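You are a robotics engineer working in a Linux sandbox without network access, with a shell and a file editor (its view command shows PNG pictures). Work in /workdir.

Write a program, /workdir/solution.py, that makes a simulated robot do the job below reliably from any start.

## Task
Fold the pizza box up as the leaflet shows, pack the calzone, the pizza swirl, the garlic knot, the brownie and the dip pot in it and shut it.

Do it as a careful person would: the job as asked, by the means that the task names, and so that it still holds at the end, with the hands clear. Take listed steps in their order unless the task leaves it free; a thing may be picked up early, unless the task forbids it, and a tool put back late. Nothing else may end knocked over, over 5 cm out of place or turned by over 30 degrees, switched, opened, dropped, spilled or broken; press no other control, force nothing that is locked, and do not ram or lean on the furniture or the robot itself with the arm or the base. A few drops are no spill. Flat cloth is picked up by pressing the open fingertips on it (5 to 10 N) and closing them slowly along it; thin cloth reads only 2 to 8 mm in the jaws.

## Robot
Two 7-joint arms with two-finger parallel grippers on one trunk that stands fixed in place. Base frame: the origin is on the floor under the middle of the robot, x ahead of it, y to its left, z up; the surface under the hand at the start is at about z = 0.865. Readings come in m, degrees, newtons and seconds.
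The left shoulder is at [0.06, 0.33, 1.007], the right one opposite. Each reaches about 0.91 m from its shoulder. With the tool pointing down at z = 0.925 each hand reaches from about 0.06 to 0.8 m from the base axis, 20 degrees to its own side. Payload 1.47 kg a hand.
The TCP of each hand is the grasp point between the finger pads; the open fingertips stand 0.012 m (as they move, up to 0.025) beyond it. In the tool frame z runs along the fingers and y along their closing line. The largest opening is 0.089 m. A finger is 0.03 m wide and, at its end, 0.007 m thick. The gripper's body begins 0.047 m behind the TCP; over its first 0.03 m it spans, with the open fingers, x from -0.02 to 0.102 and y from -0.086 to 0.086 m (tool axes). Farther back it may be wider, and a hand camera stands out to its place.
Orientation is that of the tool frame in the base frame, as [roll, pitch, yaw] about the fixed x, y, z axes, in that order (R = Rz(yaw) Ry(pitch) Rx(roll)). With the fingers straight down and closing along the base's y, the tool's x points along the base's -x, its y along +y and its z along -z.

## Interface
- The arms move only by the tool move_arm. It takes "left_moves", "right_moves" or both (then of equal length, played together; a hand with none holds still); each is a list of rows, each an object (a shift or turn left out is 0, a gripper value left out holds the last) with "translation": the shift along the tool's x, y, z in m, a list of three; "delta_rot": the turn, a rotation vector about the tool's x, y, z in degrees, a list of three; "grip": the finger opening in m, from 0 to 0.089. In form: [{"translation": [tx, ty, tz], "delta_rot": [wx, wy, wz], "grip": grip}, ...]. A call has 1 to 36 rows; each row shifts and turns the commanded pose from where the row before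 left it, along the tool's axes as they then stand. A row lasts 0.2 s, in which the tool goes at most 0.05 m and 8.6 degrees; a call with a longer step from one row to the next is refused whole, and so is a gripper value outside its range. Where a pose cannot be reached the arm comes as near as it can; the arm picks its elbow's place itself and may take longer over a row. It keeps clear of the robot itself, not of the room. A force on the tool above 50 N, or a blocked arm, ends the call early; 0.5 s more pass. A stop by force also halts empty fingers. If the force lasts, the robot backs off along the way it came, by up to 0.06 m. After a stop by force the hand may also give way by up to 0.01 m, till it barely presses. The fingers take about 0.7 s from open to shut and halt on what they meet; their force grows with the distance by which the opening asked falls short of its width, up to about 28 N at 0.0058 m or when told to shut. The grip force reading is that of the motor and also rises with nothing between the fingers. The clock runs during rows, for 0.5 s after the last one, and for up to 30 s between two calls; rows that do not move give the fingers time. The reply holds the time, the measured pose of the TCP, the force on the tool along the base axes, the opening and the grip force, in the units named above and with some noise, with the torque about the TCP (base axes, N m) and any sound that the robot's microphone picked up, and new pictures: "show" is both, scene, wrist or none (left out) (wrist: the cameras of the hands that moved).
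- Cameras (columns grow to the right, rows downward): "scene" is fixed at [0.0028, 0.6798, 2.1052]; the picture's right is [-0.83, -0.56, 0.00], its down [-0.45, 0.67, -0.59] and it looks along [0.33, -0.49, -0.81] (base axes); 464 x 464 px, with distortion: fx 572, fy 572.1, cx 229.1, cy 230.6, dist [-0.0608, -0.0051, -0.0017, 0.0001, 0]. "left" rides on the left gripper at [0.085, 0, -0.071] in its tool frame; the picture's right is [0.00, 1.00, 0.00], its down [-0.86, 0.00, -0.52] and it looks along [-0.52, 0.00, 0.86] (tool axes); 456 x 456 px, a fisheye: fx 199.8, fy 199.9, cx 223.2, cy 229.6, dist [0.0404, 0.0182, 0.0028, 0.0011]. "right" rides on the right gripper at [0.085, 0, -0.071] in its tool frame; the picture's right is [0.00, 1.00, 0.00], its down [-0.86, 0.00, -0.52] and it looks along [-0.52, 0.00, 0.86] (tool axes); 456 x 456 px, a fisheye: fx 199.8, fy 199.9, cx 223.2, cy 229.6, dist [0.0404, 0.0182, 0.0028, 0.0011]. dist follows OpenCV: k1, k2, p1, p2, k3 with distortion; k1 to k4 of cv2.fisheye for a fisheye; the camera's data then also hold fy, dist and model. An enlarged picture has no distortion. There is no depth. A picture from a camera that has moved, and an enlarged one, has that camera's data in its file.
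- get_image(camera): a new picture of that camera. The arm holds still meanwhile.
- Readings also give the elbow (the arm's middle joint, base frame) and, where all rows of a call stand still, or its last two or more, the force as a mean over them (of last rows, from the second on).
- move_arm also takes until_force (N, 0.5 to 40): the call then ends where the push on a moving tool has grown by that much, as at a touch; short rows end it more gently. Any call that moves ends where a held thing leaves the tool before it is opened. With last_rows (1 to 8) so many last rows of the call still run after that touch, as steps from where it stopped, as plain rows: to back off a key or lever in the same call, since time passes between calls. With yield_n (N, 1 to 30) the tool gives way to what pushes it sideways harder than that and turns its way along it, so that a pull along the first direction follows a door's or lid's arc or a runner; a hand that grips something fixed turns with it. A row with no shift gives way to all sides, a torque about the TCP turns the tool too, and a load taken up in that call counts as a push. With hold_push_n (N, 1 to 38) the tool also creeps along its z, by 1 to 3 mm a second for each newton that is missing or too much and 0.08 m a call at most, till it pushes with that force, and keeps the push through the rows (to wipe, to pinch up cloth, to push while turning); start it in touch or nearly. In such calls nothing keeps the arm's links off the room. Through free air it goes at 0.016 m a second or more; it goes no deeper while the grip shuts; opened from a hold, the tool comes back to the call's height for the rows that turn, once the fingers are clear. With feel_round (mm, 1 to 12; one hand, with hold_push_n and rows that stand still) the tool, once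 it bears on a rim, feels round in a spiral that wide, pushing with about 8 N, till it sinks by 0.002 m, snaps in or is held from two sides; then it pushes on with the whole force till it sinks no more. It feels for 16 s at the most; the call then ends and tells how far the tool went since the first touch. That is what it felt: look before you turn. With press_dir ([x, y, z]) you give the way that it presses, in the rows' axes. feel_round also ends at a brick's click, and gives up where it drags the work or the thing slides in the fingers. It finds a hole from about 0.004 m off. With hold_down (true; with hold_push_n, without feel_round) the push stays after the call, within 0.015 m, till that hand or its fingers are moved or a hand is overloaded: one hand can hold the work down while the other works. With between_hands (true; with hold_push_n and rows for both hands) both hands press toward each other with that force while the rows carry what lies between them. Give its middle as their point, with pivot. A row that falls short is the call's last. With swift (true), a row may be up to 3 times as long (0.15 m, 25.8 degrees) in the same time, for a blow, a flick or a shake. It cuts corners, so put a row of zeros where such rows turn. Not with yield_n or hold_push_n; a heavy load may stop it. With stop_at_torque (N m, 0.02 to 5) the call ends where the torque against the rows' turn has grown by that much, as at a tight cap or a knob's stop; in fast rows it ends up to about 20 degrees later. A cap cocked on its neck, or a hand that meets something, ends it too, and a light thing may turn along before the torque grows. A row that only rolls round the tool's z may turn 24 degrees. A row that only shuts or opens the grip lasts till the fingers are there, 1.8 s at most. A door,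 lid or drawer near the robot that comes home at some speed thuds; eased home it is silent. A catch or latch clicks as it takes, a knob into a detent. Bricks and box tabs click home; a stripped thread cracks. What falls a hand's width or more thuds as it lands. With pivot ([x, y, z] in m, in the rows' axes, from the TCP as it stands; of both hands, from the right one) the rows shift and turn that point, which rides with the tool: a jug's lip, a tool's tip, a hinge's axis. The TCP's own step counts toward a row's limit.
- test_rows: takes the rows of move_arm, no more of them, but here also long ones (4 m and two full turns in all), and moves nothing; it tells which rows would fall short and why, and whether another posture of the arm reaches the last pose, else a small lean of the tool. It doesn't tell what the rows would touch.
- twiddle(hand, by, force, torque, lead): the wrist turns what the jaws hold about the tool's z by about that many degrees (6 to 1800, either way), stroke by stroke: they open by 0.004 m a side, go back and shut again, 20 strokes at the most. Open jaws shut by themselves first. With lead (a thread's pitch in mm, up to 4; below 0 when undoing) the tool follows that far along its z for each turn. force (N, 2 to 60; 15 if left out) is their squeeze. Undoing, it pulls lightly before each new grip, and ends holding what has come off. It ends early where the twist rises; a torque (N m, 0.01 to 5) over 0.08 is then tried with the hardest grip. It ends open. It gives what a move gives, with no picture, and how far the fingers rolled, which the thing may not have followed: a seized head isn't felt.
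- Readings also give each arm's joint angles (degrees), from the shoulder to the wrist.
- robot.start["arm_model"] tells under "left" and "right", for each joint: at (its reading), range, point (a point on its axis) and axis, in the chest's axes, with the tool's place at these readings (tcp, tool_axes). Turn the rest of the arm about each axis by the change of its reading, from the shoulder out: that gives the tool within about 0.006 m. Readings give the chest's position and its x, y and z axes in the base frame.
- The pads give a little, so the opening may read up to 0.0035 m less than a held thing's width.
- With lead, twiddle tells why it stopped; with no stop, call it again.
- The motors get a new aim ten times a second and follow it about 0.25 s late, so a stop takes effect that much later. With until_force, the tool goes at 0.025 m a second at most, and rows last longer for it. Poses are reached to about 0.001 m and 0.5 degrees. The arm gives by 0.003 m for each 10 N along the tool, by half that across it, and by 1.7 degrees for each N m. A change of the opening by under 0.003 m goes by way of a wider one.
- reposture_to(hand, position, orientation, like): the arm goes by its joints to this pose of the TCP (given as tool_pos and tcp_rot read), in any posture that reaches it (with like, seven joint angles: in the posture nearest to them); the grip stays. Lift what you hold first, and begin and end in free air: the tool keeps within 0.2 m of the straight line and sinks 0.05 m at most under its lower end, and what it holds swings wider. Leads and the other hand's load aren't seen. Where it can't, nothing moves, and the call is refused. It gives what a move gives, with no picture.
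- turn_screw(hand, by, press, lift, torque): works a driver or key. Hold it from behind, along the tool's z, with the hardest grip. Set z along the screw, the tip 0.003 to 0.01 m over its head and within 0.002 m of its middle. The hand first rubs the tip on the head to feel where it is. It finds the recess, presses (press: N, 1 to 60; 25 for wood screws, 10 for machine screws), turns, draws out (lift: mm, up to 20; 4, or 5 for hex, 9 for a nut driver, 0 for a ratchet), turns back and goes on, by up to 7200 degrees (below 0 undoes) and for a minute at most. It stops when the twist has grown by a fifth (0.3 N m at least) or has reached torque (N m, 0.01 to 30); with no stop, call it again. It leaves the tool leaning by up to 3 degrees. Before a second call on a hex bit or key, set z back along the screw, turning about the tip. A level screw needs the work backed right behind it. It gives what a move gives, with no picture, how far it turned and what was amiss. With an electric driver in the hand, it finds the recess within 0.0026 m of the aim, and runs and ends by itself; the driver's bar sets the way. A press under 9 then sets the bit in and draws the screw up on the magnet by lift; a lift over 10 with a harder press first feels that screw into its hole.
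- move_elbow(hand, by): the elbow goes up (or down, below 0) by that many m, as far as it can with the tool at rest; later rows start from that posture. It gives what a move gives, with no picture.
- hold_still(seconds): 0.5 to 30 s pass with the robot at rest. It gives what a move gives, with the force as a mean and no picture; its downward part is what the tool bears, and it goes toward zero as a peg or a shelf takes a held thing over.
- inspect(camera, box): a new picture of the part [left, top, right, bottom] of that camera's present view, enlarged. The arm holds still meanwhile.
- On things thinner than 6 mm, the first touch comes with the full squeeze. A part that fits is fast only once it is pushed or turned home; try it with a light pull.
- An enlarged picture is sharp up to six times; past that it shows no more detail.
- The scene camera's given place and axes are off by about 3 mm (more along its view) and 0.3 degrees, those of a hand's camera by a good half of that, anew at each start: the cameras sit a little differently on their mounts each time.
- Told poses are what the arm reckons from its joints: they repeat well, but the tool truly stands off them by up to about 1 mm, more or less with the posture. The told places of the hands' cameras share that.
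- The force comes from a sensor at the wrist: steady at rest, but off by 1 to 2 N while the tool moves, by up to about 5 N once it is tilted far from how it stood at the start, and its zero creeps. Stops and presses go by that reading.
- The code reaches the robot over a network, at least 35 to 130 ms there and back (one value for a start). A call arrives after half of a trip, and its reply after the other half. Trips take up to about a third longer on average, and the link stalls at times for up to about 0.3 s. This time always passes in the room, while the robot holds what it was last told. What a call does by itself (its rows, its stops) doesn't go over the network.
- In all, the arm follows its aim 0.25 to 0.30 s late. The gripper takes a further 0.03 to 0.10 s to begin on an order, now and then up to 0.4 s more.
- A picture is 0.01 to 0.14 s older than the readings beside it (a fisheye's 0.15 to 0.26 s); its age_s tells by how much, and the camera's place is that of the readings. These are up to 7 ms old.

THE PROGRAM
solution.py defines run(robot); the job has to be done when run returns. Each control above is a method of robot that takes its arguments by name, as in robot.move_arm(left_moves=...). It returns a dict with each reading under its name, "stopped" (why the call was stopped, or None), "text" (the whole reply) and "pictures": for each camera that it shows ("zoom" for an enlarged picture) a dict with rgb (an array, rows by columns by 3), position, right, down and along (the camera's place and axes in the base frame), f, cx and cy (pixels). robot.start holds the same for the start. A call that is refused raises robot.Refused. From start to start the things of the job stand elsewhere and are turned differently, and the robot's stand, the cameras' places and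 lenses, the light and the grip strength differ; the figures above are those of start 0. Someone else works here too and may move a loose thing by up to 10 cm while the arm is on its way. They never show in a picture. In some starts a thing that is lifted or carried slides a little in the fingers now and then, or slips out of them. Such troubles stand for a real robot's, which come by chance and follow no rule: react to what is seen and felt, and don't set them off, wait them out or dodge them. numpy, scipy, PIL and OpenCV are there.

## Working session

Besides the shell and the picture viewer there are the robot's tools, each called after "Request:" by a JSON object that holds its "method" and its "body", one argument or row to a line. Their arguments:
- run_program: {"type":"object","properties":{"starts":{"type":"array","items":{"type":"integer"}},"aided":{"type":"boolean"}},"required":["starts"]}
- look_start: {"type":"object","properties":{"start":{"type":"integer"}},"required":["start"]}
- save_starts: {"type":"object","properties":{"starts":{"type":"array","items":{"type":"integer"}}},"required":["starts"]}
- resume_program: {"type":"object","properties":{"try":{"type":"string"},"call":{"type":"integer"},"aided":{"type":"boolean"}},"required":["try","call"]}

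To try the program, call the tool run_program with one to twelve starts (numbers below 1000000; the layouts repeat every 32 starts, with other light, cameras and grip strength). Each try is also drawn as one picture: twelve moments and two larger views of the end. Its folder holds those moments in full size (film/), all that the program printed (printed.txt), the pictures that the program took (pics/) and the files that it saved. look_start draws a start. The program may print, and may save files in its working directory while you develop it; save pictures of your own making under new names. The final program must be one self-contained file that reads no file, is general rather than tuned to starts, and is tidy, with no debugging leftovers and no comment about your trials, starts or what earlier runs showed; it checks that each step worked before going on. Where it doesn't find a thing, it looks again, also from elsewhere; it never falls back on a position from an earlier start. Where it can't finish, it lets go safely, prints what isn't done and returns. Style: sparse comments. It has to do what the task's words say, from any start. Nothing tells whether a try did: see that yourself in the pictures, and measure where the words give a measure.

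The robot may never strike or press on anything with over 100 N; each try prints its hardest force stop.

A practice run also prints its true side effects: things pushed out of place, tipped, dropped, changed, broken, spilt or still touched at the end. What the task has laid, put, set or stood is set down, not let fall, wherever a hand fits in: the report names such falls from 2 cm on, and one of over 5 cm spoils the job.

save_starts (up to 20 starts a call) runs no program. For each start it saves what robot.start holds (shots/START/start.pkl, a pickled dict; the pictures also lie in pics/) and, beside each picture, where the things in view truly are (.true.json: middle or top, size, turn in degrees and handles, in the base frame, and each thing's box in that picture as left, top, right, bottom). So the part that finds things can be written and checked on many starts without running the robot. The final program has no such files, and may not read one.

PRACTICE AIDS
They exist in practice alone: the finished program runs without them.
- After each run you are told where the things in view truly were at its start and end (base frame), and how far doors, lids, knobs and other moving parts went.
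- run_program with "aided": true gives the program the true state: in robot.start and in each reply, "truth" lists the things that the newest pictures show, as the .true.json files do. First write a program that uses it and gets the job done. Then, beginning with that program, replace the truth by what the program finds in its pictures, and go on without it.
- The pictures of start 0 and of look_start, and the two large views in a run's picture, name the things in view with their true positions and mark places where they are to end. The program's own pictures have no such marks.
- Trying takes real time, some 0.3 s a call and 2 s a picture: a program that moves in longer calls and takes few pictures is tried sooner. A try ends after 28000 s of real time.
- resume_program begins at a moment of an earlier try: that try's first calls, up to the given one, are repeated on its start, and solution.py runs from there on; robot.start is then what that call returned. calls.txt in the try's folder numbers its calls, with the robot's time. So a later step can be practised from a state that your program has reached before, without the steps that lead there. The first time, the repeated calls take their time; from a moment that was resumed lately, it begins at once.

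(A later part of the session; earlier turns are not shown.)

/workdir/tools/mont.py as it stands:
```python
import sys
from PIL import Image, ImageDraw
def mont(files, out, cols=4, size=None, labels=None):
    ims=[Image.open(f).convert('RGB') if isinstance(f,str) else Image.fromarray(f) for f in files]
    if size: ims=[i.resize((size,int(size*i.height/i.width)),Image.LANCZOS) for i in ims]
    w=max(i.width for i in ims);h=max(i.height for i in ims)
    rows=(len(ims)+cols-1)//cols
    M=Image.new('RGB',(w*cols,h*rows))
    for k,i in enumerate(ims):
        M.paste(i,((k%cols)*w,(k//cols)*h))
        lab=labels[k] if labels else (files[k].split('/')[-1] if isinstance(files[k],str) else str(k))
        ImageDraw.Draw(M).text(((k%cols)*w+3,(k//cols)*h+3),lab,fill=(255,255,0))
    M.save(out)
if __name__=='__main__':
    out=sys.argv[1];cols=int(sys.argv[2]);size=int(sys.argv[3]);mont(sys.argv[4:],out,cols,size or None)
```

```bash
cd /workdir; ls runs/011_start0 runs/010_start0; for r in 009 010 011; do echo == $r; cut -c1-230 runs/${r}_start0/printed.txt | head -24; done
```

```text
runs/010_start0:
calls.txt
film
film.png
pics
printed.txt
solution.py

runs/011_start0:
calls.txt
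film
film.png
pics
printed.txt
solution.py
== 009
#3 t7.2 left p[ 0.4495 -0.0932  0.8932] err[ 0.6  1.9 -0.8] ang0.3 F[0.1, -0.1, 0.4] gap0.0 gf19.5 J[64, 15, -22, 119, 49, 33, 9]  
hold left [ 1.5 60.3  3.6] [-4.3, 4.8, 15.5] 
#5 t10.5 right p[ 0.4603 -0.262   0.887 ] err[-0.4 -0.1 -0.3] ang0.1 F[0.0, -0.1, -0.2] gap0.0887 gf0.0 J[7, -6, 2, 138, 4, 48, 1]  
#6 t12.4 right p[ 0.4613 -0.2618  0.8791] err[0.6 0.1 9.8] ang0.1 F[-0.2, 0.1, 0.3] gap0.0887 gf0.0 J[7, -5, 2, 138, 4, 47, 1] stopped in row 7 (right hand): the force on the tool changed by as much as  
[   0.5 -138.9   -0.2]
[   0.  -135.    -0.9] [   0.3 -135.3   -0.2] [0.5, -0.7, 1.5] [-3.8, 3.9, 15.2] 0.0887 right side=0.0 box[0.455, -0.168, 0.866] y-86.0 t0
[   0.  -134.    -0.9] [   0.3 -135.3   -0.2] [1.0, -0.3, 1.9] [-3.7, 4.0, 15.3] 0.0887 right side=0.0 box[0.455, -0.168, 0.866] y-86.0 t0
[   0.  -133.    -0.9] [   0.3 -135.2   -0.2] [0.5, -2.6, 2.2] [-3.6, 4.0, 15.2] 0.0887 right side=0.0 box[0.455, -0.168, 0.866] y-86.0 t0
[   0.  -132.    -0.9] [   0.3 -135.2   -0.1] [1.5, -4.3, 2.1] [-3.7, 4.1, 15.2] 0.0887 right side=0.0 box[0.455, -0.168, 0.866] y-86.0 t0
[   0.  -131.    -0.9] [   0.2 -135.1   -0. ] [0.9, -6.8, 2.4] [-3.6, 4.0, 15.2] 0.0891 right side=-0.0 box[0.455, -0.168, 0.866] y-86.0 t0
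[   0.  -130.    -0.9] [   0.2 -135.     0.1] [2.6, -8.3, 0.5] [-3.6, 4.1, 15.2] 0.0891 right side=0.0 box[0.455, -0.168, 0.866] y-86.0 t0
[   0.  -130.     0.6] [   0.  -134.8    0.5] [2.7, -8.5, -0.6] [-3.6, 4.6, 15.3] 0.0891 right side=0.5 box[0.455, -0.168, 0.866] y-86.0 t0
[   0.  -129.9    2.1] [  -0.4 -134.7    1.5] [1.7, -9.3, -0.7] [-3.6, 4.4, 15.4] 0.0891 right side=1.7 box[0.455, -0.168, 0.866] y-86.0 t0
[   0.  -129.8    3.6] [  -0.5 -134.4    2.6] [1.1, -7.7, -1.0] [-3.9, 4.6, 15.4] 0.0887 right side=3.6 box[0.455, -0.167, 0.866] y-86.0 t0
[   0.  -129.6    5.2] [  -0.6 -134.4    3.5] [1.4, -7.8, -1.4] [-3.8, 4.6, 15.3] 0.0887 right side=4.4 box[0.455, -0.167, 0.866] y-86.0 t0
[   0.  -129.3    6.7] [  -0.5 -134.1    4.9] [1.6, -7.9, -1.6] [-3.8, 4.5, 15.5] 0.0887 right side=6.1 box[0.455, -0.167, 0.866] y-86.0 t0
[   0.  -128.5   10.4] [  -0.7 -133.6    9.1] [1.7, -9.0, -1.9] [-3.8, 4.8, 15.5] 0.0891 right side=8.1 box[0.455, -0.167, 0.867] y-86.0 t1
[   0.  -127.4   14. ] [  -0.8 -132.9   12.4] [1.5, -10.8, -1.7] [-4.7, 5.7, 16.1] 0.0891 right side=9.7 box[0.455, -0.167, 0.868] y-86.0 t1
[   0.  -124.2   20.8] [  -0.1 -131.1   20.2] [2.3, -11.8, -1.5] [-4.2, 6.7, 15.4] 0.0891 right side=12.2 box[0.456, -0.166, 0.87] y-86.0 t3
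[   0.  -117.3   29.9] [  -0.8 -117.6   29.8] [0.3, 0.2, -0.6] [-1.7, 4.2, 12.4] 0.0887 right side=10.4 box[0.456, -0.166, 0.866] y-87.0 t0
== 010
#3 t7.2 left p[ 0.4518 -0.1285  0.8914] err[ 0.6 -0.2 -0.2] ang0.2 F[-0.1, 0.1, 0.2] gap0.08 gf0.0 J[64, 19, -20, 115, 60, 32, -88]  
hold left [ 1.4 29.  10.7] [-4.4, 4.9, 20.1] 
[   0.  -138.4    0.3]
 [   0.  -135.    -0.4] [   0.1 -135.5    0.2] [-0.3, -0.2, 2.2] [-4.7, 4.9, 20.3] right side=0.0 box[0.454, -0.167, 0.866] y-86.0 t0 
 [   0.  -134.    -0.4] [   0.1 -135.4    0.2] [-1.1, -0.9, 2.5] [-4.3, 4.6, 19.9] right side=0.0 box[0.455, -0.167, 0.866] y-86.0 t0 
 [   0.  -133.    -0.4] [   0.7 -134.1    0.2] [0.1, -1.4, 2.2] [-4.4, 4.6, 20.0] right side=0.0 box[0.455, -0.167, 0.866] y-86.0 t0 
 [   0.  -132.    -0.4] [   0.6 -133.6    0.2] [0.8, -2.9, 0.4] [-4.3, 4.6, 20.1] right side=0.0 box[0.455, -0.167, 0.866] y-86.0 t0 
 [   0.  -131.    -0.4] [   0.6 -133.2    0.3] [2.4, -4.8, -0.3] [-4.4, 4.8, 20.1] right side=0.0 box[0.455, -0.167, 0.866] y-86.0 t0 
 [   0.  -130.    -0.4] [   0.6 -133.2    0.3] [2.2, -4.8, -0.2] [-4.3, 4.7, 20.1] right side=0.0 box[0.455, -0.167, 0.866] y-86.0 t0 
 [   0.  -129.    -0.4] [   0.6 -133.     0.3] [1.4, -7.3, 0.1] [-4.3, 4.8, 20.1] right side=0.0 box[0.455, -0.167, 0.866] y-86.0 t0 
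4 [   0.  -128.9    2.6] [   0.4 -132.8    2.4] [1.8, -7.7, -1.1] [-4.4, 4.7, 20.0] right side=2.6 box[0.455, -0.167, 0.866] y-86.0 t0 
8 [   0.  -128.6    5.5] [   0.4 -132.6    5. ] [1.8, -7.4, -1.8] [-4.5, 4.7, 20.1] right side=5.7 box[0.455, -0.167, 0.866] y-86.0 t0 
15 [   0.  -127.6   10.6] [   0.4 -132.     9.8] [3.9, -8.0, -2.3] [-4.5, 4.6, 20.1] right side=11.4 box[0.455, -0.167, 0.866] y-86.0 t0 
22 [   0.  -125.9   15.5] [   0.3 -126.3   16.1] [-0.2, -0.2, 0.0] [-4.2, 4.4, 19.8] right side=0.0 box[0.455, -0.167, 0.866] y-86.0 t0 
30 [   0.  -123.3   20.8] [   0.5 -123.8   21.4] [0.0, -0.1, -0.4] [-4.4, 4.3, 19.9] right side=0.0 box[0.455, -0.167, 0.866] y-86.0 t0 
38 [   0.  -120.    25.8] [   0.6 -120.1   26.4] [0.1, 0.0, 0.0] [-4.2, 4.2, 19.6] right side=0.0 box[0.455, -0.167, 0.866] y-86.0 t0 
45 [   0.  -116.6   29.7] [   0.6 -117.1   30.1] [0.0, 0.0, -0.2] [-4.1, 4.2, 19.8] right side=0.0 box[0.455, -0.167, 0.866] y-86.0 t0 
52 [   0.  -112.7   33.1] [   0.3 -112.9   34.1] [0.3, 0.1, -0.3] [-4.1, 4.2, 19.5] right side=0.0 box[0.455, -0.167, 0.866] y-86.0 t0 
back [   0.  -127.7   33.1] [  -0.1 -128.4   33.8] [-0.1, -0.2, 0.0] [-3.9, 4.5, 19.4] right side=0.0 box[0.455, -0.167, 0.866] y-86.0 t0 
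 [   0 -112   33] [   0.6 -112.9   34. ] [0.1, -0.1, -0.1] [-4.1, 4.1, 19.4] right side=0.0 box[0.455, -0.167, 0.866] y-86.0 t0 
 [   0 -106   33] [  -0.1 -106.    33.7] [0.0, -0.2, -0.2] [-4.1, 4.0, 19.6] right side=0.0 box[0.455, -0.167, 0.866] y-86.0 t0 
 [   0 -100   33] [   0.1 -100.2   33.5] [0.1, 0.0, -0.1] [-4.1, 4.0, 19.5] right side=0.0 box[0.455, -0.167, 0.866] y-86.0 t0 
 [  0 -94  33] [  0.5 -94.6  34.1] [0.0, 0.1, 0.0] [-4.0, 3.8, 19.6] right side=0.0 box[0.455, -0.167, 0.866] y-86.0 t0 
 [  0 -88  33] [  0.6 -88.7  33.6] [0.0, 0.0, -0.1] [-4.0, 4.0, 19.7] right side=0.0 box[0.455, -0.167, 0.866] y-86.0 t0 
== 011
hold left [ 0.9 34.1 10.6] [-5.8, 7.3, 27.0] 
[  -0.2 -138.5    0.4]
 [-133.    -0.6] [   0.4 -134.1    0.3] [ 0.1 -1.1  1.2] M-0.058 0.0 b 
 [-131.5   -0.6] [   0.4 -133.7    0.2] [-0.1 -3.5  1.5] M-0.075 0.0 b 
 [-130.    -0.6] [   0.4 -133.4    0.2] [-1.  -5.8  1.9] M-0.097 0.0 b 
 [-128.5   -0.6] [   0.5 -133.1    0.3] [ 0.1 -7.5  1.4] M-0.074 0.0 b 
 [-127.    -0.6] [   0.5 -132.8    0.3] [-0.9 -9.9  2. ] M-0.104 0.0 b 
 [-125.5   -0.6] [   0.5 -132.5    0.4] [  0.1 -11.6   1.5] M-0.082 0.0 b 
 [-124.    -0.6] [   0.5 -132.5    0.1] [ -0.9 -14.2   1.8] M-0.103 0.0 b 
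4 [-123.9    2. ] [   0.5 -132.1    1. ] [  0.2 -14.3  -0.8] M0.029 0.9 b 
8 [-123.6    4.6] [   0.5 -132.1    3.7] [  0.2 -14.2  -0.5] M0.054 4.0 b 
12 [-123.2    7.2] [   0.6 -131.8    6.3] [  0.3 -14.2  -0.9] M0.109 7.1 b 
16 [-122.5    9.7] [   0.9 -131.3    8.5] [  0.8 -14.1  -1.2] M0.152 10.0  
20 [-121.7   12.2] [   0.6 -130.5   11. ] [  2.2 -15.1  -1.5] M0.209 13.2  
25 [-120.5   15.2] [   0.6 -129.7   14. ] [  1.7 -15.4  -1. ] M0.235 16.7  
30 [-119.    18.1] [   0.8 -128.2   18.2] [  0.2 -15.6   0.4] M0.243 22.0  
36 [-116.8   21.4] [   1.  -126.3   21.7] [  0.3 -15.3   1.6] M0.245 26.8  
42 [-114.4   24.5] [   0.8 -124.1   25.6] [ -1.6 -15.3   3.1] M0.253 32.2  
48 [-111.6   27.3] [   0.9 -121.6   29.2] [ -1.3 -15.3   5.4] M0.236 37.6  
54 [-108.5   29.7] [   0.9 -118.    33.2] [ -2.8 -15.    7.9] M0.228 43.8  
back [-128.5   29.7] [   0.6 -129.7   28.8] [ 0.2  0.3 -0.2] M0.001 18.3  
back [-140   12] [   0.  -141.3   11.3] [ 0.   0.2 -0.1] M0.004 18.3  
 [-125   12] [   0.4 -130.5   11.9] [-2.2 -8.2  1.5] M0.019 18.5  
 [-112   20] [   0.8 -122.9   24.6] [ -2.9 -17.5   7.7] M0.125 35.8  
```

```bash
cd /workdir; sed -n '/^def run/,$p' runs/011_start0/solution.py; sed -n '/^def run/,$p' runs/012_start0/solution.py;  cut -c1-200 runs/012_start0/printed.txt | head -50
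```

```text
def run(robot):
    b=Dev(robot)
    RL=rot(X,-35)@rot(Z,90)@DOWN
    b.move(left=[b.at((0,150,200),rot(Z,90)@DOWN,.08),b.at((0,120,200),RL,.08)],right=[b.at((0,-120,150),rot(Z,-90)@DOWN,.04),b.at((0,-120,150),rot(Z,-180)@DOWN,.04)],log=False)
    b.move(left=[b.at((0,35,14),RL,.08)],log=False)
    hold(b,'left',28)
    g=.04; off=(0,20,0)
    R=rot(X,5)@rot(Z,180)@DOWN
    b.move(right=[b.at((0,-139,8),R,g,off,5)],log=False)
    b.move(right=[b.at((0,-139,-10),R,g,off)],until_force=3,step=.002,log=False); w=b.where('right',off); print(w)
    z=w[2]-1
    def go(P,tag=''):
        b.move(right=[b.at(P,R,g,off,2)],log=False,resync=False)
        F=b.B.T@b.force('right');w=b.where('right',off);M=(F[1]*(w[2]-1.5)-F[2]*(w[1]+86.5))/-1000
        print(tag,np.round(P[1:],1),w,F.round(1),'M%.3f'%M,now(b,'right side')[11:16],extra(b.last))
    b.sync('right')
    for y in np.arange(-133,-120,1.5):
        go((0,y,z))
        if b.last['right_force'][1]<-12:break
    r=y+86.5
    def arc(a): return A(0,-86.5+r*np.cos(np.radians(a)),z-r*np.sin(np.radians(a)))
    for a in (4,8,12,16,20,25,30,36,42,48,54): go(arc(a),a)
    go(arc(54)-(0,20,0),'back')
    go((0,-140,12),'back')
    for y,z in ((-125,12),(-112,20),(-102,28),(-94,33),(-88,33)):go((0,y,z))
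    go((0,-120,33),'back')
    robot.hold_still(seconds=5);go((0,-120,33),'5s')
    b.zoom('scene',[200,150,330,280]);b.pic('right')
def run(robot):
    b=Dev(robot)
    RL=rot(X,-40)@rot(Z,90)@DOWN
    b.move(left=[b.at((0,150,200),rot(Z,90)@DOWN,.08),b.at((0,120,200),RL,.08)],right=[b.at((0,-120,150),rot(Z,-90)@DOWN,.04),b.at((0,-120,150),rot(Z,-180)@DOWN,.04)],log=False)
    b.move(left=[b.at((0,45,16),RL,.08)],log=False)
    hold(b,'left',28)
    g=.04; off=(0,20,0)
    R=rot(X,5)@rot(Z,180)@DOWN
    b.move(right=[b.at((0,-139,8),R,g,off,5)],log=False)
    b.move(right=[b.at((0,-139,-10),R,g,off)],until_force=3,step=.002,log=False); w=b.where('right',off); print(w)
    z=w[2]-1
    def go(Ps,tag='',n=2):
        b.move(right=[b.at(P,R,g,off,n) for P in Ps],log=False,resync=False)
        F=b.B.T@b.force('right');w=b.where('right',off);M=(F[1]*(w[2]-1.5)-F[2]*(w[1]+86.5))/-1000
        print(tag,np.round(Ps[-1][1:],1),w,F.round(1),'M%.3f'%M,now(b,'right side')[11:16],extra(b.last))
    b.sync('right')
    go([(0,-124,z)],n=8)
    def arc(a,r): return A(0,-86.5-r*np.cos(np.radians(a)),z+r*np.sin(np.radians(a)))
    go([arc(a,37.5) for a in range(6,67,6)])
    go([arc(66,37.5)-(0,40,0)],'back')
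    g=0;off=(0,-6,0);R=rot(X,20)@rot(Z,180)@DOWN
    go([(0,-145,20),(0,-145,8)],'under',4)
    def arc(a,r): return A(0,-86.5-r*np.cos(np.radians(a))-1.5*np.sin(np.radians(a)),1.5+r*np.sin(np.radians(a))-1.5*np.cos(np.radians(a)))
    go([(0,-125,12)]+[arc(a,33) for a in range(30,91,10)],90)
    go([(0,-150,33)],'back')
    go([arc(a,33) for a in range(60,91,10)],90)
    robot.hold_still(seconds=20)
    go([arc(90,33)],'20s')
    go([(0,-150,33)],'back')
    for top in (120,140,160,175):
        go([arc(a,33) for a in list(range(60,top,10))+[top]],top)
        go([arc(a,42) for a in range(top,50,-15)]+[(0,-150,33)],'back')
    robot.hold_still(seconds=20);go([(0,-150,33)],'20s')
    b.zoom('scene',[200,150,330,280]);b.pic('right')
hold left [ 1.1 44.5 11.7] [-7.1, 5.3, 28.3] 
[  -0.1 -138.6    0.3]
 [-124.    -0.7] [   0.3 -132.3    0.3] [  0.2 -15.3   1.3] M-0.078 -0.0  
 [-101.8   33.6] [   0.6 -109.9   39.9] [ -5.  -14.   12.1] M0.254 56.6  
back [-141.8   33.6] [  -0.3 -141.9   32.8] [ 0.2 -0.   0. ] M0.000 24.8  
under [-145    8] [  -0.5 -145.1    7. ] [-0.  -0.3 -0.2] M0.013 24.8  
90 [-88.   34.5] [ -0.5 -89.9  33.4] [ 0.4 -4.4 -2.4] M0.150 92.0  
back [-150   33] [  -0.  -150.1   32.9] [-0.1 -0.3 -0.1] M0.016 44.2  
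90 [-88.   34.5] [  1.3 -90.9  40.7] [-3.4 -5.4 10.4] M0.165 84.3  
20s [-88.   34.5] [  2.  -90.8  40.6] [-2.1 -5.1  9.5] M0.157 84.7  
back [-150   33] [  -0.5 -150.    33.1] [ 0.4  0.2 -0.1] M0.001 46.0  
120 [-71.3  30.8] [  2.  -71.9  36. ] [ 0.1 -1.5  7.6] M0.163 113.1 
back [-150   33] [  -0.2 -151.1   33.2] [0. 0. 0.] M-0.000 57.6  
140 [-62.2  23.9] [  1.  -63.4  27.6] [-0.6 -2.1  5.5] M0.181 131.1 
back [-150   33] [   0.9 -151.2   32.9] [-0.2  0.1  0. ] M-0.004 67.9  
160 [-56.   14.2] [  1.  -60.1  22.2] [-6.3 -6.  13.8] M0.488 140.9 
back [-150   33] [   0.9 -151.5   33.6] [-0.1  0.1  0.2] M-0.016 76.8  
175 [-53.8   5.9] [  1.4 -57.7  19.1] [-8.5 -5.9 22.5] M0.752 147.9 
back [-150   33] [   0.1 -151.    33. ] [-0.2  0.1 -0.1] M0.003 84.1  
20s [-150   33] [   0.5 -150.4   33.5] [-0.1 -0.2 -0.3] M0.025 84.1  
```

```bash
cd /workdir; cat > dev/lib1.py <<'E'
import numpy as np, cv2, pickle, time
from scipy.spatial.transform import Rotation as Rot
np.set_printoptions(precision=3, suppress=True, linewidth=200)
X,Y,Z=np.eye(3)
DOWN=np.diag([-1.,1,-1])
L,R_='left','right'
HAND={1:'left',-1:'right'}
def A(*v): return np.array(v, float)
def unit(v): v=np.asarray(v,float); return v/np.linalg.norm(v)
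def rot(axis, deg): return Rot.from_rotvec(unit(axis)*np.radians(deg)).as_matrix()
def sin(a): return np.sin(np.radians(a))
def cos(a): return np.cos(np.radians(a))
def att(yaw,lx=0,ly=0): return Rot.from_rotvec(np.radians([-ly,lx,0])).as_matrix()@rot(Z,yaw)@DOWN
def unatt(R,h):
    up=-R[:,2]; s=np.hypot(*up[:2]); l=up[:2]/(s+1e-12)*np.degrees(np.arctan2(s,up[2]))
    M=(att(0,*l)@DOWN).T@R@DOWN; yaw=np.degrees(np.arctan2(M[1,0],M[0,0]))
    return A((yaw+35)%360-35 if h==L else (yaw-25)%360-335,*l)
def tipz(g): return 12+np.sqrt(55**2-(g/2-9)**2)-42.04
class Bot:
    "mm throughout"
    def __init__(s, robot, frame=None):
        s.r=robot; s.last=robot.start; s.cmd={}; s.T={}
        for h in(L,R_): s.sync(h)
        s.note()
        s.c,s.B=frame or (None,None)
        if not frame: s.true_frame()
    def note(s):
        s.T.update({t['name']:t for t in s.last.get('truth') or []}); s.fresh={t['name'] for t in s.last.get('truth') or []}
    def true_frame(s):
        t=s.T['pizza box']; s.c=A(*t['centre'][:2],.865)*1000
        yaw=t['yaw']+90; yaw=(yaw+90)%180-90
        for n,k in(('left side',0),('right side',180),('front wall',90),('back wall',-90)):
            if 'pizza box '+n in s.fresh:
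                e=s.T['pizza box '+n]
        s.B=rot(Z,yaw); print('frame',s.c,yaw)
    def pose(s,h):
        return np.array(s.last[h+'_tool_pos'])*1000, Rot.from_euler('xyz',s.last[h+'_tcp_rot'],degrees=True).as_matrix()
    def sync(s,h): s.cmd[h]=s.pose(h)
    def gap(s,h): return s.last[h+'_finger_gap']*1000
    def force(s,h): return s.B.T@np.array(s.last[h+'_force'])
    def at(s,P,R,g=0,off=(0,0,0),n=1):
        R=s.B@R
        return (s.c+s.B@A(*P)-R@(A(0,0,tipz(g))+off),R,g,n)
    def where(s,h,off=(0,0,0)):
        p,R=s.pose(h); return (s.B.T@(p+R@(A(0,0,tipz(s.gap(h)))+off)-s.c)).round(1)
    def rows(s,h,way,step,turn):
        p,R=s.cmd[h]; out=[]
        for q,Q,g,least in way:
            a,b=unatt(R,h),unatt(Q,h); p0=p
            n=max(least,int(np.ceil(np.linalg.norm(q-p)/step-1e-6)),int(np.ceil(np.linalg.norm(b-a)/turn-1e-6)))
            for i in range(1,n+1):
                p1=p0+(q-p0)*i/n; R1=att(*(a+(b-a)*i/n))
                row={'translation':(R.T@(p1-p)/1000).tolist(),'delta_rot':np.degrees(Rot.from_matrix(R.T@R1).as_rotvec()).tolist()}
                if g is not None: row['grip']=min(float(g)/1000,.089)
                p,R=p1,R1; out.append((row,p,R))
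        return out
    def move(s,ways,step=45,turn=8.2,log=None,sync=False,**kw):
        if sync:
            for h in ways: s.sync(h)
        P={h:s.rows(h,w,step,turn) for h,w in ways.items()}
        n=max(len(v) for v in P.values())
        for h,v in P.items(): v+=[({},v[-1][1],v[-1][2])]*(n-len(v))
        for i in range(0,n,36):
            s.last=s.r.move_arm(**{h+'_moves':[e[0] for e in v[i:i+36]] for h,v in P.items()},**kw); s.note()
            for h,v in P.items(): s.cmd[h]=v[i:i+36][-1][1:]
            odd=extra(s.last)
            if odd and 'until_force' not in kw: print('   !!',s.r._n,odd[:400])
            if s.last['stopped'] or 'short' in odd:
                for h in P: s.sync(h)
                break
        if log is not None:
            for h in P:
                p,R=s.pose(h)
                print(f"#{s.r._n} t{s.last['time_s']:.0f} {log} {h[0]} at{s.where(h)} err{(s.B.T@(p-s.cmd[h][0])).round(1)} F{s.force(h).round(1)} g{s.gap(h):.1f} gf{s.last[h+'_finger_force']}",s.state())
        return s.last
    def go(s,h,*way,**kw): return s.move({h:list(way)},**kw)
    def over(s,h,w,z=150):
        "up, across and down to the pose w"
        p,R=s.cmd[h]; top=865+z
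        return [(A(*p[:2],max(p[2],top)),R,None,1),(A(*w[0][:2],max(w[0][2],top)),w[1],w[2],1),w]
    def hold(s,h,N=25,n=4):
        p,R=s.pose(h)
        s.last=s.r.move_arm(**{h+'_moves':[{}]*n},hold_push_n=N,hold_down=True,press_dir=(R.T@-Z).tolist()); s.note(); s.sync(h)
        print('hold',h,s.where(h),s.force(h).round(1),extra(s.last))
    def pic(s,cam):
        r=s.r.get_image(camera=cam); s.last={**s.last,'truth':r.get('truth')}; s.note(); return r['pictures'][cam]
    def zoom(s,cam,box):
        r=s.r.inspect(camera=cam,box=[int(v) for v in box]); s.last={**s.last,'truth':r.get('truth')}; s.note(); return r['pictures']['zoom']
    def snap(s,cam='scene',P=(0,0,30),size=330):
        c=s.cam(cam); q=s.c+s.B@A(*P); u=project(c,q)[0]; r=size/2*c['f']/np.linalg.norm(q-c['position']*1000)
        u=np.clip(u,r,c['rgb'].shape[0]-r) if 'rgb' in c else u
        z=s.zoom(cam,[u[0]-r,u[1]-r,u[0]+r,u[1]+r]); print('   snap',s.r._n,s.state()); return z
    def cam(s,name):
        if name=='scene':
            if not hasattr(s,'_scene'): s._scene=s.r.start.get('pictures',{}).get('scene') or s.pic('scene')
            return s._scene
        p,R=s.pose(name)
        return dict(position=(p+R@A(85,0,-71))/1000,right=R@Y,down=R@A(-.857,0,-.515),along=R@A(-.515,0,.857),f=200,cx=226,cy=228,model='fisheye',dist=[.04,.018,.003,.001])
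    def state(s):
        short={'left side':'Ls','right side':'Rs','left front ear':'LF','right front ear':'RF','left back ear':'LB','right back ear':'RB','front wall':'fw','wall top':'wt','inner wall':'iw','back wall':'bw','lid':'lid','left lid wing':'Lw','right lid wing':'Rw','lid flap':'fl'}
        o=[f"{v}{s.T['pizza box '+k]['now']:.0f}" for k,v in short.items() if 'pizza box '+k in s.fresh and abs(s.T['pizza box '+k].get('now',0))>.9]
        if 'pizza box' in s.fresh:
            t=s.T['pizza box']; d=s.B.T@(A(*t['centre'])*1000-s.c); o.append(f"box{d[0]:.0f},{d[1]:.0f},{d[2]-1:.0f} y{t['yaw']+90:.0f} t{t['tilt']}")
        return ' '.join(o)
def extra(r):
    return ' | '.join(l for l in r['text'].split('\n') if l and not l.startswith(('left_','right_','chest','time_s','left joints allow','right joints allow','hardest press','stops so far')))
def project(c,P):
    P=np.atleast_2d(P)-np.array(c['position'])*1000
    x,y,z=P@c['right'],P@c['down'],P@c['along']
    if c.get('model')=='fisheye':
        r=np.hypot(x,y)+1e-12; t=np.arctan2(r,z); k=c['dist']
        s=t*(1+k[0]*t**2+k[1]*t**4+k[2]*t**6+k[3]*t**8)/r; u,v=x*s,y*s
    else:
        u,v=x/z,y/z
        if 'dist' in c:
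            k1,k2,p1,p2,k3=c['dist']; q=u*u+v*v; s=1+k1*q+k2*q*q+k3*q**3
            u,v=u*s+2*p1*u*v+p2*(q+2*u*u), v*s+p1*(q+2*v*v)+2*p2*u*v
    return np.column_stack([c['f']*u+c['cx'],c.get('fy',c['f'])*v+c['cy']])
E
cat > dev/steps.py <<'E'
def holder(b,s,x,z=13): return b.at((x,25*s,z),att(90*s,-8,33*s),0)
def hold_at(b,s,x,N=28):
    h=HAND[s]; b.go(h,*b.over(h,holder(b,s,x),70),sync=True); b.hold(h,N)
def fold_side(b,s,x,top=150):
    h=HAND[s]; g=40; off=(0,-s*g/2,0); R=att(180,0,5*s)
    P=lambda y,z,n=1,R=R,g=g,off=off: b.at((x,s*y,z),R,g,off,n)
    b.go(h,*b.over(h,P(141,8),120))
    b.go(h,P(141,-10),until_force=3,step=2); z=b.where(h,off)[2]-1; print('table',z+1)
    b.go(h,P(124,z,8),log='push')
    b.go(h,*[P(86.5+37.5*cos(a),z+37.5*sin(a),2) for a in range(6,61,6)],log='lift')
    arc=lambda a,r:(86.5+r*cos(a)+1.5*sin(a),1.5+r*sin(a)-1.5*cos(a))
    R2=att(180,0,15*s)
    b.go(h,P(100,31,2),P(92,31,2),P(*arc(100,33),2),log='up')
    b.go(h,*[P(*arc(a,35),2,R2) for a in list(range(110,top,10))+[top]],log='over')
    b.go(h,*[P(*arc(a,38),1,R2) for a in range(top,80,-15)],P(100,38,2),P(100,70),log='back')
def fold_ear(b,s,e,h=None,end=150):
    "e: -1 front, +1 back"
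    h=h or HAND[s]; g=80; R=att(180)
    P=lambda u,v,g=g,z=15,n=1: b.at((e*(88.2+u+15),s*(86.5-v),z),R,g,(0,s*g/2,0),n)
    b.go(h,*b.over(h,P(22,-48),70))
    b.go(h,P(25,-10,n=3),P(22,12,n=3),P(12,26,n=3),log='ear1')
    b.go(h,P(0,36,n=3),P(-25,36,n=4),log='ear2')
    b.go(h,P(-25,36,38,n=4),log='ear3')
    v=40*sin(end)+1.5; u=40*cos(end)
    b.go(h,P(u,v,v+1.5,n=6),log='ear4')
    b.go(h,P(u,36,45,n=4),P(10,36,60,n=3),P(10,36,60,z=70),log='ear5')
E
cat > dev/e2.py <<'E'
def run(robot):
    b=Bot(robot)
    b.move({L:b.over(L,holder(b,1,-25,100),200),R_:b.over(R_,b.at((45,-141,120),att(180),40),200)})
    hold_at(b,1,-25); fold_side(b,-1,45); b.snap()
    b.move({L:b.over(L,b.at((-45,160,120),att(180),40),120),R_:b.over(R_,b.at((25,-150,120),att(-90,-8,-33),0),120)},sync=True)
    hold_at(b,-1,25); fold_side(b,1,-45); b.snap()
    fold_ear(b,1,-1); b.snap()
    hold_at(b,-1,-25); fold_ear(b,1,1); b.snap()
E
./mk dev/lib1.py dev/steps.py dev/e2.py; python3 -c "import solution"
```

```text
(no output)
```

Request:
{"method": "run_program", "body": {
  "starts": [0],
  "aided": true
}}

```text
start 0: the program ran to its end; ended at 81 s after 38 calls; force stops 2, the hardest at 50 N; side effects: pizza is still touched; pizza left back ear is still touched; picture: runs/014_start0/film.png
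truly, at the start (base frame, m): pizza box middle [0.454, -0.167, 0.866], turned -86.0 degrees; calzone middle [0.4, 0.377, 0.888], turned 11.0 degrees; pizza box inside top [0.456, -0.167, 0.868], turned -86.0 degrees; pizza swirl middle [0.459, 0.229, 0.886], turned -79.0 degrees; garlic knot middle [0.377, 0.221, 0.888], turned -79.0 degrees; brownie middle [0.368, 0.299, 0.887], turned -79.0 degrees; dip pot middle [0.45, 0.308, 0.888], turned -79.0 degrees; serving board middle [0.408, 0.303, 0.871], turned -83.0 degrees; pizza box left side middle [0.446, -0.056, 0.866], turned to 0.0 degrees (shut 90.0, open 0.0); pizza box left front ear middle [0.329, -0.065, 0.866], turned to -0.0 degrees (shut 90.0, open 0.0); pizza box front wall middle [0.339, -0.175, 0.866], turned to -0.0 degrees (shut 90.0, open 0.0); pizza box wall top middle [0.311, -0.177, 0.866], turned to -0.0 degrees (shut 90.0, open 0.0); pizza box inner wall middle [0.285, -0.179, 0.866], turned to -0.0 degrees (shut 90.0, open 0.0); pizza box left back ear middle [0.561, -0.048, 0.866], turned to 0.0 degrees (shut 90.0, open 0.0); pizza box back wall middle [0.57, -0.159, 0.866], turned to -0.0 degrees (shut 90.0, open 0.0); slice of bread middle [0.645, 0.24, 0.893], turned -80.0 degrees
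truly, at the end (base frame, m): pizza box middle [0.457, -0.177, 0.866], turned -82.0 degrees; calzone middle [0.4, 0.377, 0.888], turned 11.0 degrees; pizza box inside top [0.459, -0.177, 0.868], turned -82.0 degrees; pizza swirl middle [0.459, 0.229, 0.886], turned -79.0 degrees; garlic knot middle [0.377, 0.221, 0.888], turned -79.0 degrees; brownie middle [0.368, 0.299, 0.887], turned -79.0 degrees; dip pot middle [0.45, 0.308, 0.888], turned -79.0 degrees; pizza box left back ear middle [0.525, -0.097, 0.897], turned to 111.3 degrees (shut 90.0, open 0.0); pizza box right side middle [0.469, -0.271, 0.889], turned to 70.9 degrees (shut 90.0, open 0.0); pizza box back wall middle [0.572, -0.162, 0.867], turned to 0.0 degrees (shut 90.0, open 0.0); pizza box front wall middle [0.342, -0.192, 0.867], turned to 0.0 degrees (shut 90.0, open 0.0); pizza box left side middle [0.444, -0.083, 0.889], turned to 70.7 degrees (shut 90.0, open 0.0); pizza box left front ear middle [0.357, -0.123, 0.899], turned to 82.3 degrees (shut 90.0, open 0.0); pizza box right front ear middle [0.353, -0.286, 0.889], turned to -0.5 degrees (shut 90.0, open 0.0); pizza box wall top middle [0.315, -0.196, 0.867], turned to -0.0 degrees (shut 90.0, open 0.0); pizza box inner wall middle [0.288, -0.199, 0.867], turned to -0.0 degrees (shut 90.0, open 0.0)
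truly, parts that move: pizza box left side turns from 90 (shut) to 0 (open) degrees: 0 at the start, 0 to 134.7 on the way, 70.7 at the end; pizza box left front ear turns from 90 (shut) to 0 (open) degrees: -0 at the start, -1.4 to 155 on the way, 82.3 at the end; pizza box front wall turns from 90 (shut) to 0 (open) degrees: -0 at the start, -0 to 0.1 on the way, 0 at the end; pizza box wall top turns from 90 (shut) to 0 (open) degrees: -0 at the start, -0 to -0 on the way, -0 at the end; pizza box inner wall turns from 90 (shut) to 0 (open) degrees: -0 at the start, -0 to -0 on the way, -0 at the end; pizza box left back ear turns from 90 (shut) to 0 (open) degrees: 0 at the start, -1.4 to 157.8 on the way, 111.3 at the end; pizza box back wall turns from 90 (shut) to 0 (open) degrees: -0 at the start, -0 to 0.2 on the way, 0 at the end; pizza box right side turns from 90 (shut) to 0 (open) degrees: 0 at the start, 0 to 138 on the way, 70.9 at the end
1,0 y5 t0
#11 t26 back r at[ 46.6 -79.3  71.3] err[ 1.6  0.8 -0.5] F[0. 0. 0.] g40.5 gf0.0 Rs71 box3,-1,0 y5 t0
   snap 12 Rs71 box3,-1,0 y5 t0
hold right [ 26.6 -24.7  10. ] [-11.4  -0.7  29.1] 
table 0.5
#18 t39 push l at[-45.4 110.9   1.9] err[-0.2  6.5  0.4] F[-4.5 12.3  8.2] g42.4 gf7.1 Rs71 box5,-1,0 y5 t0
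#19 t44 lift l at[-45.1  92.6  33.9] err[ 0.1  6.9 -0.1] F[-4.7 15.4  7.2] g43.1 gf8.6 Ls43 Rs71 box7,-4,0 y6 t0
#20 t46 up l at[-45.1  63.9  33.7] err[-0.   1.5 -2.4] F[-0.3  3.4 -0.8] g40.9 gf1.7 Ls84 Rs71 box8,-6,0 y6 t0
#21 t48 over l at[-44.4  37.6  29.5] err[0.5 0.  3.9] F[-0.9  3.5  6.5] g40.9 gf1.2 Ls135 Rs71 box8,-6,0 y6 t0
#22 t51 back l at[-44.3  80.3  70.8] err[ 0.8  0.2 -1. ] F[ 0.1 -0.   0.1] g40.1 gf0.1 Ls69 Rs71 LF-1 LB-1 box8,-6,0 y6 t0
   snap 23 Ls69 Rs71 LF-1 LB-1 box8,-6,0 y6 t0
#25 t55 ear1 l at[-115.1   99.9   13.6] err[ 0.2 -0.5 -1.4] F[-0.7  1.2  0.1] g80.0 gf0.0 Ls88 Rs71 LF59 box8,-6,0 y6 t0
#26 t57 ear2 l at[-77.8  90.4  13.6] err[ 0.5 -0.1 -1.4] F[-0.8  0.1  0.4] g80.0 gf0.2 Ls73 Rs71 LF126 box8,-6,0 y6 t0
#27 t60 ear3 l at[-77.7  69.7  14.1] err[ 0.6  0.3 -0.8] F[-0.9  0.2 -0.5] g37.6 gf0.4 Ls79 Rs71 LF126 box8,-6,0 y6 t0
#28 t62 ear4 l at[-67.7  77.   14. ] err[ 1.   0.6 -1. ] F[-0.2  0.3  0.8] g22.8 gf0.0 Ls80 Rs71 LF155 box8,-6,0 y6 t0
#29 t65 ear5 l at[-113.    80.9   68.8] err[ 0.3  0.6 -1.1] F[-0.1  0.2  0. ] g59.7 gf0.1 Ls67 Rs71 LF83 box8,-6,0 y6 t0
   snap 30 Ls67 Rs71 LF83 box8,-6,0 y6 t0
   !! 31 stopped in row 4 (right hand): the force on the tool passed its limit at 50 N (the readings are from after the stop); the commanded pose is now the measured one
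hold right [-31.5 -21.1  10.2] [-12.2   0.4  29.6] 
#34 t73 ear1 l at[115.2 100.5  12.7] err[ 0.1  0.1 -2.2] F[0.5 0.5 0.1] g79.6 gf0.3 Ls86 Rs71 LF82 LB80 box7,-4,0 y6 t0
#35 t75 ear2 l at[77.4 90.8 12.9] err[-0.8  0.4 -2. ] F[ 0.6 -0.3  0.1] g79.6 gf0.1 Ls67 Rs71 LF82 LB131 box8,-5,0 y6 t0
#36 t77 ear3 l at[78.1 70.  13.6] err[-0.   0.5 -1.2] F[-0.2  0.2  0.3] g35.9 gf1.1 Ls86 Rs71 LF82 LB136 box8,-5,0 y6 t0
#37 t79 ear4 l at[68.3 77.2 13. ] err[-0.2  0.7 -2. ] F[ 0.8  0.3 -0.3] g22.8 gf0.9 Ls85 Rs71 LF82 LB158 box8,-5,0 y6 t0
   !! 38 stopped in row 8 (right hand): the force on the tool passed its limit at 50 N (the readings are from after the stop); the commanded pose is now the measured one
#38 t81 ear5 l at[83.4 68.  17.2] err[0. 0. 0.] F[-0.4 -0.6  0.6] g61.9 gf1.0 Ls72 Rs71 LF82 LB114 box1,-11,0 y7 t0
   snap 39 Ls71 Rs71 LF82 LB112 box2,-10,0 y8 t0
```

```bash
cd /workdir; head -12 runs/014_start0/printed.txt; ls runs/014_start0/pics; python3 tools/mont.py view/a.png 2 600 runs/014_start0/pics/*zoom.png
```

```text
frame [ 454. -167.  865.] 4.0
hold left [-23.6  23.4  10.5] [-6.9  8.4 26.1] 
table 0.19999999999999996
#7 t14 push r at[  46.3 -113.8    1.6] err[ 1.2 -9.5  0.4] F[  1.1 -15.1   0.7] g42.8 gf7.7 box2,-1,0 y4 t0
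#8 t19 lift r at[ 47.1 -93.8  39.3] err[ 2.2 -8.   5.6] F[ -1.  -13.6   9.2] g42.8 gf7.2 Rs52 box3,-1,0 y5 t0
#9 t21 up r at[ 46.1 -63.1  37.5] err[ 1.3 -0.7  1.3] F[-0.1 -3.1  3.2] g41.2 gf2.1 Rs103 box3,-1,0 y5 t0
#10 t23 over r at[ 46.1 -40.6  29.9] err[ 1.1 -2.6  4.4] F[-2.6 -6.6  8. ] g41.6 gf3.2 Rs138 RF-6 RB-6 box3,-1,0 y5 t0
#11 t26 back r at[ 46.6 -79.3  71.3] err[ 1.6  0.8 -0.5] F[0. 0. 0.] g40.5 gf0.0 Rs71 box3,-1,0 y5 t0
   snap 12 Rs71 box3,-1,0 y5 t0
hold right [ 26.6 -24.7  10. ] [-11.4  -0.7  29.1] 
table 0.5
#18 t39 push l at[-45.4 110.9   1.9] err[-0.2  6.5  0.4] F[-4.5 12.3  8.2] g42.4 gf7.1 Rs71 box5,-1,0 y5 t0
000_left.json
000_left.png
000_right.json
000_right.png
000_scene.json
000_scene.png
015_zoom.json
015_zoom.png
030_zoom.json
030_zoom.png
039_zoom.json
039_zoom.png
050_zoom.json
050_zoom.png
```

View /workdir/view/a.png

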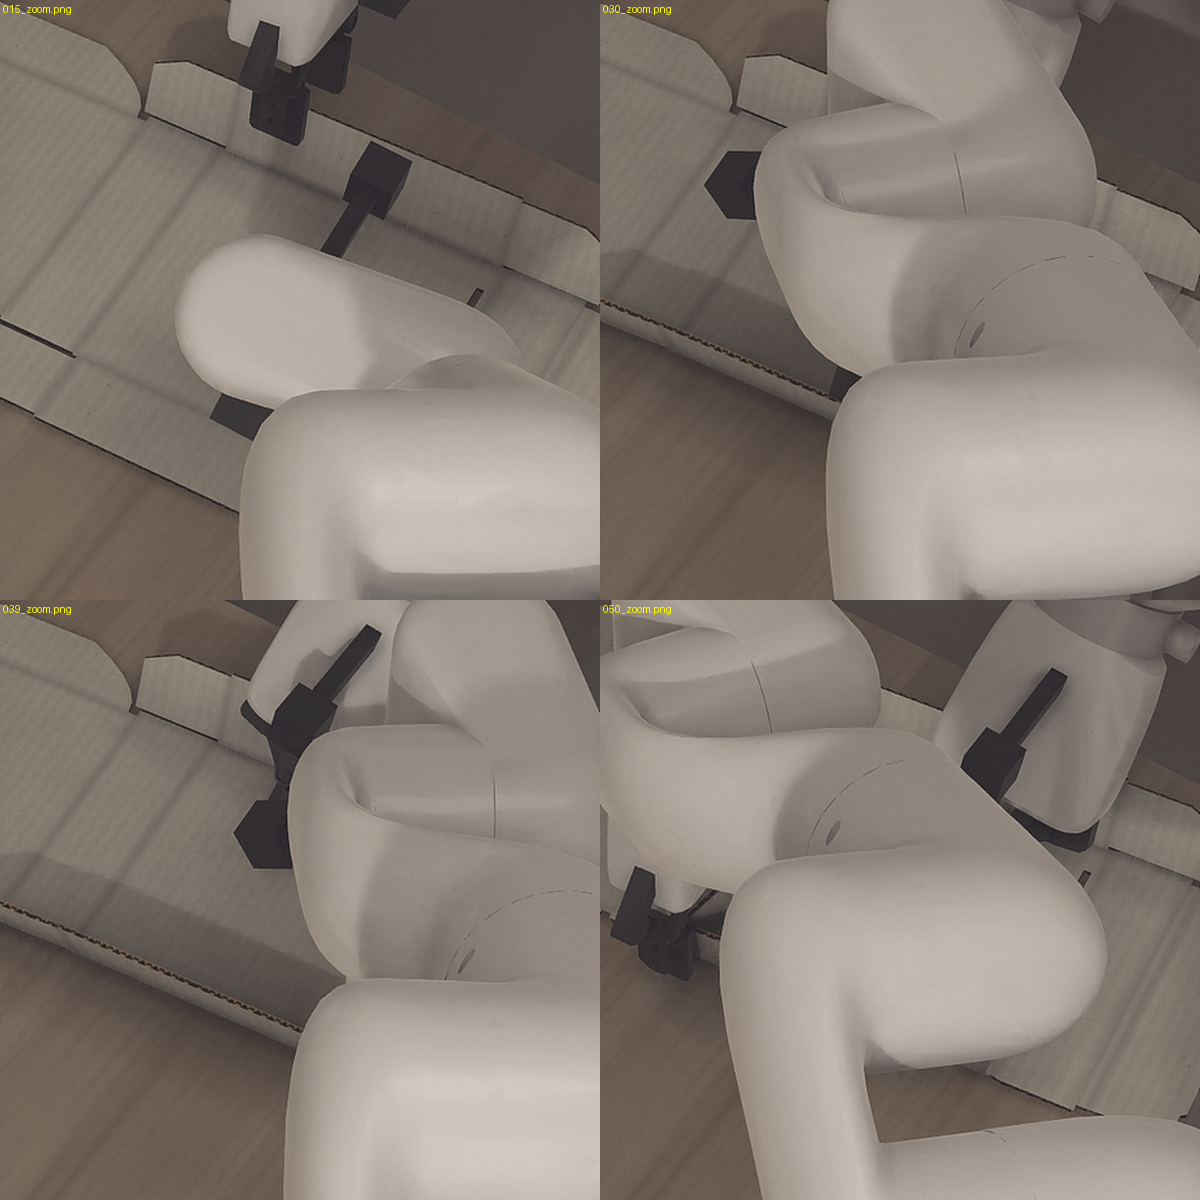

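```bash
cd /workdir; python3 - <<'E'
s=open('dev/lib1.py').read()
s=s.replace('''        s.last=s.r.move_arm(**{h+'_moves':[{}]*n},hold_push_n=N,hold_down=True,press_dir=(R.T@-Z).tolist()); s.note(); s.sync(h)
''','''        d=unit(.4*unit(A(60-p[0],(330 if h==L else -330)-p[1],0))-Z+s.B@A(*bias,0))
        s.last=s.r.move_arm(**{h+'_moves':[{}]*n},hold_push_n=N,hold_down=True,press_dir=(R.T@d).tolist()); s.note(); s.sync(h)
''').replace("def hold(s,h,N=25,n=4):","def hold(s,h,N=25,bias=(0,0),n=4):")
s=s.replace('''gf{s.last[h+'_finger_force']}",s.state())''','''gf{s.last[h+'_finger_force']}",'' if len(P)>1 else f"oF{s.force(L if h==R_ else R_).round(0)}",s.state())''')
open('dev/lib1.py','w').write(s)
E
cat > dev/steps.py <<'E'
def holder(b,s,x,z=13,n=1): return b.at((x,25*s,z),att(90*s,-8,33*s),0,n=n)
def hold_at(b,s,x,N=28,bias=(0,0)):
    h=HAND[s]; b.go(h,*b.over(h,holder(b,s,x,24),70),holder(b,s,x,15,3),sync=True); b.hold(h,N,bias)
def fold_side(b,s,x,top=165):
    h=HAND[s]; g=40; off=(0,-s*g/2,0); R=att(180,0,5*s)
    P=lambda y,z,n=1,R=R,g=g,off=off: b.at((x,s*y,z),R,g,off,n)
    b.go(h,*b.over(h,P(141,20),120),P(141,6,3))
    b.go(h,P(141,-10),until_force=3,step=2); z=b.where(h,off)[2]-1; print('table',z+1)
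    b.go(h,P(124,z,8),log='push')
    b.go(h,*[P(86.5+37.5*cos(a),z+37.5*sin(a),2) for a in range(6,61,6)],log='lift')
    arc=lambda a,r:(86.5+r*cos(a)+1.5*sin(a),1.5+r*sin(a)-1.5*cos(a))
    R2=att(180,0,15*s)
    b.go(h,P(100,31,2),P(92,31,2),P(*arc(100,33),2),*[P(*arc(a,35),2,R2) for a in list(range(110,top,10))+[top]],log='over')
    b.go(h,*[P(*arc(a,38),1,R2) for a in range(top,80,-15)],P(100,38,2),P(100,70),log='back')
def fold_ear(b,s,e,h=None,end=150):
    "e: -1 front, +1 back"
    h=h or HAND[s]; g=80; R=att(180)
    P=lambda u,v,g=g,z=15,n=1: b.at((e*(88.2+u+15),s*(86.5-v),z),R,g,(0,s*g/2,0),n)
    b.go(h,*b.over(h,P(22,-48),70))
    v=40*sin(end)+1.5; u=40*cos(end)
    b.go(h,P(25,-10,n=2),P(22,12,n=2),P(12,26,n=2),P(0,36,n=2),P(-25,36,n=3),P(-25,36,38,n=3),P(u,v,v+1.5,n=5),log='ear4')
    b.go(h,P(u,36,45,n=3),P(10,36,60,n=3),P(10,36,60,z=70,n=3),log='ear5')
def roll_front(b):
    h=L; g=50; R=att(90,-10,20)
    back=lambda x,z,n=1,R=R,s=20: b.at((x,0,z),R,g,(0,-g/2-13.3,-s),n)
    b.go(h,*b.over(h,back(-205,30),130),back(-200,1.5,3),log='front')
    b.go(h,back(-187,1.5,6),log='push')
    for aa in ((4,8,12,16),(22,28,34,40,46),(54,62,70)):
        b.go(h,*[back(-91.6-95.5*cos(a),1.5+95.5*sin(a),2) for a in aa],log=aa[-1])
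    R=att(90,0,20)
    b.go(h,back(-110,97,2),back(-95,98,3,R),log='90'); b.snap(P=(-80,0,40),size=260)
    tip=lambda x,z,g=g,n=2: b.at((x,0,z),R,g,(15.2,-g/2,0),n)
    for x,z,g in((-92,84,50),(-80,82,50),(-68,74,50),(-60,63,46),(-56,52,42),(-56,42,38),(-59,33,35),(-65,26,29),(-73,22,21),(-82,22,11),(-82,22,0)):
        b.go(h,b.at((x-(5.5 if g==0 else 0),0,z),R,g,(-15.2,-g/2,0),4),log=(x,z,g))
    b.snap(P=(-80,0,40),size=260)
E
cat > dev/e2.py <<'E'
def run(robot):
    b=Bot(robot)
    b.move({L:b.over(L,b.at((-45,160,120),att(180),40),200),R_:b.over(R_,b.at((25,-120,120),att(-90,-8,-33),0),200)})
    hold_at(b,-1,25,28,(0,.15)); fold_side(b,1,-45); b.snap()
    b.move({L:b.over(L,holder(b,1,-25,100),120),R_:b.over(R_,b.at((45,-141,120),att(-180),40),120)},sync=True)
    b.true_frame()
    hold_at(b,1,-25,28,(0,-.15)); fold_side(b,-1,45); b.snap()
    b.true_frame()
    hold_at(b,1,-25,12); fold_ear(b,-1,1)
    hold_at(b,1,25,12); fold_ear(b,-1,-1); b.snap()
    b.move({L:b.over(L,b.at((120,160,120),att(180),80),120),R_:b.over(R_,holder(b,-1,-25,100),120)},sync=True)
    b.true_frame()
    hold_at(b,-1,-25,12); fold_ear(b,1,1)
    hold_at(b,-1,25,20); fold_ear(b,1,-1); b.snap()
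    b.true_frame()
    roll_front(b)
    b.go(L,b.at((-88,0,22),att(90,0,20),40,(-15.2,0,0),5),b.at((-88,100,120),att(90,0,20),40,(-15.2,0,0),5),log='open'); b.snap()
E
./mk dev/lib1.py dev/steps.py dev/e2.py; python3 -c "import solution"
```

```text
(no output)
```

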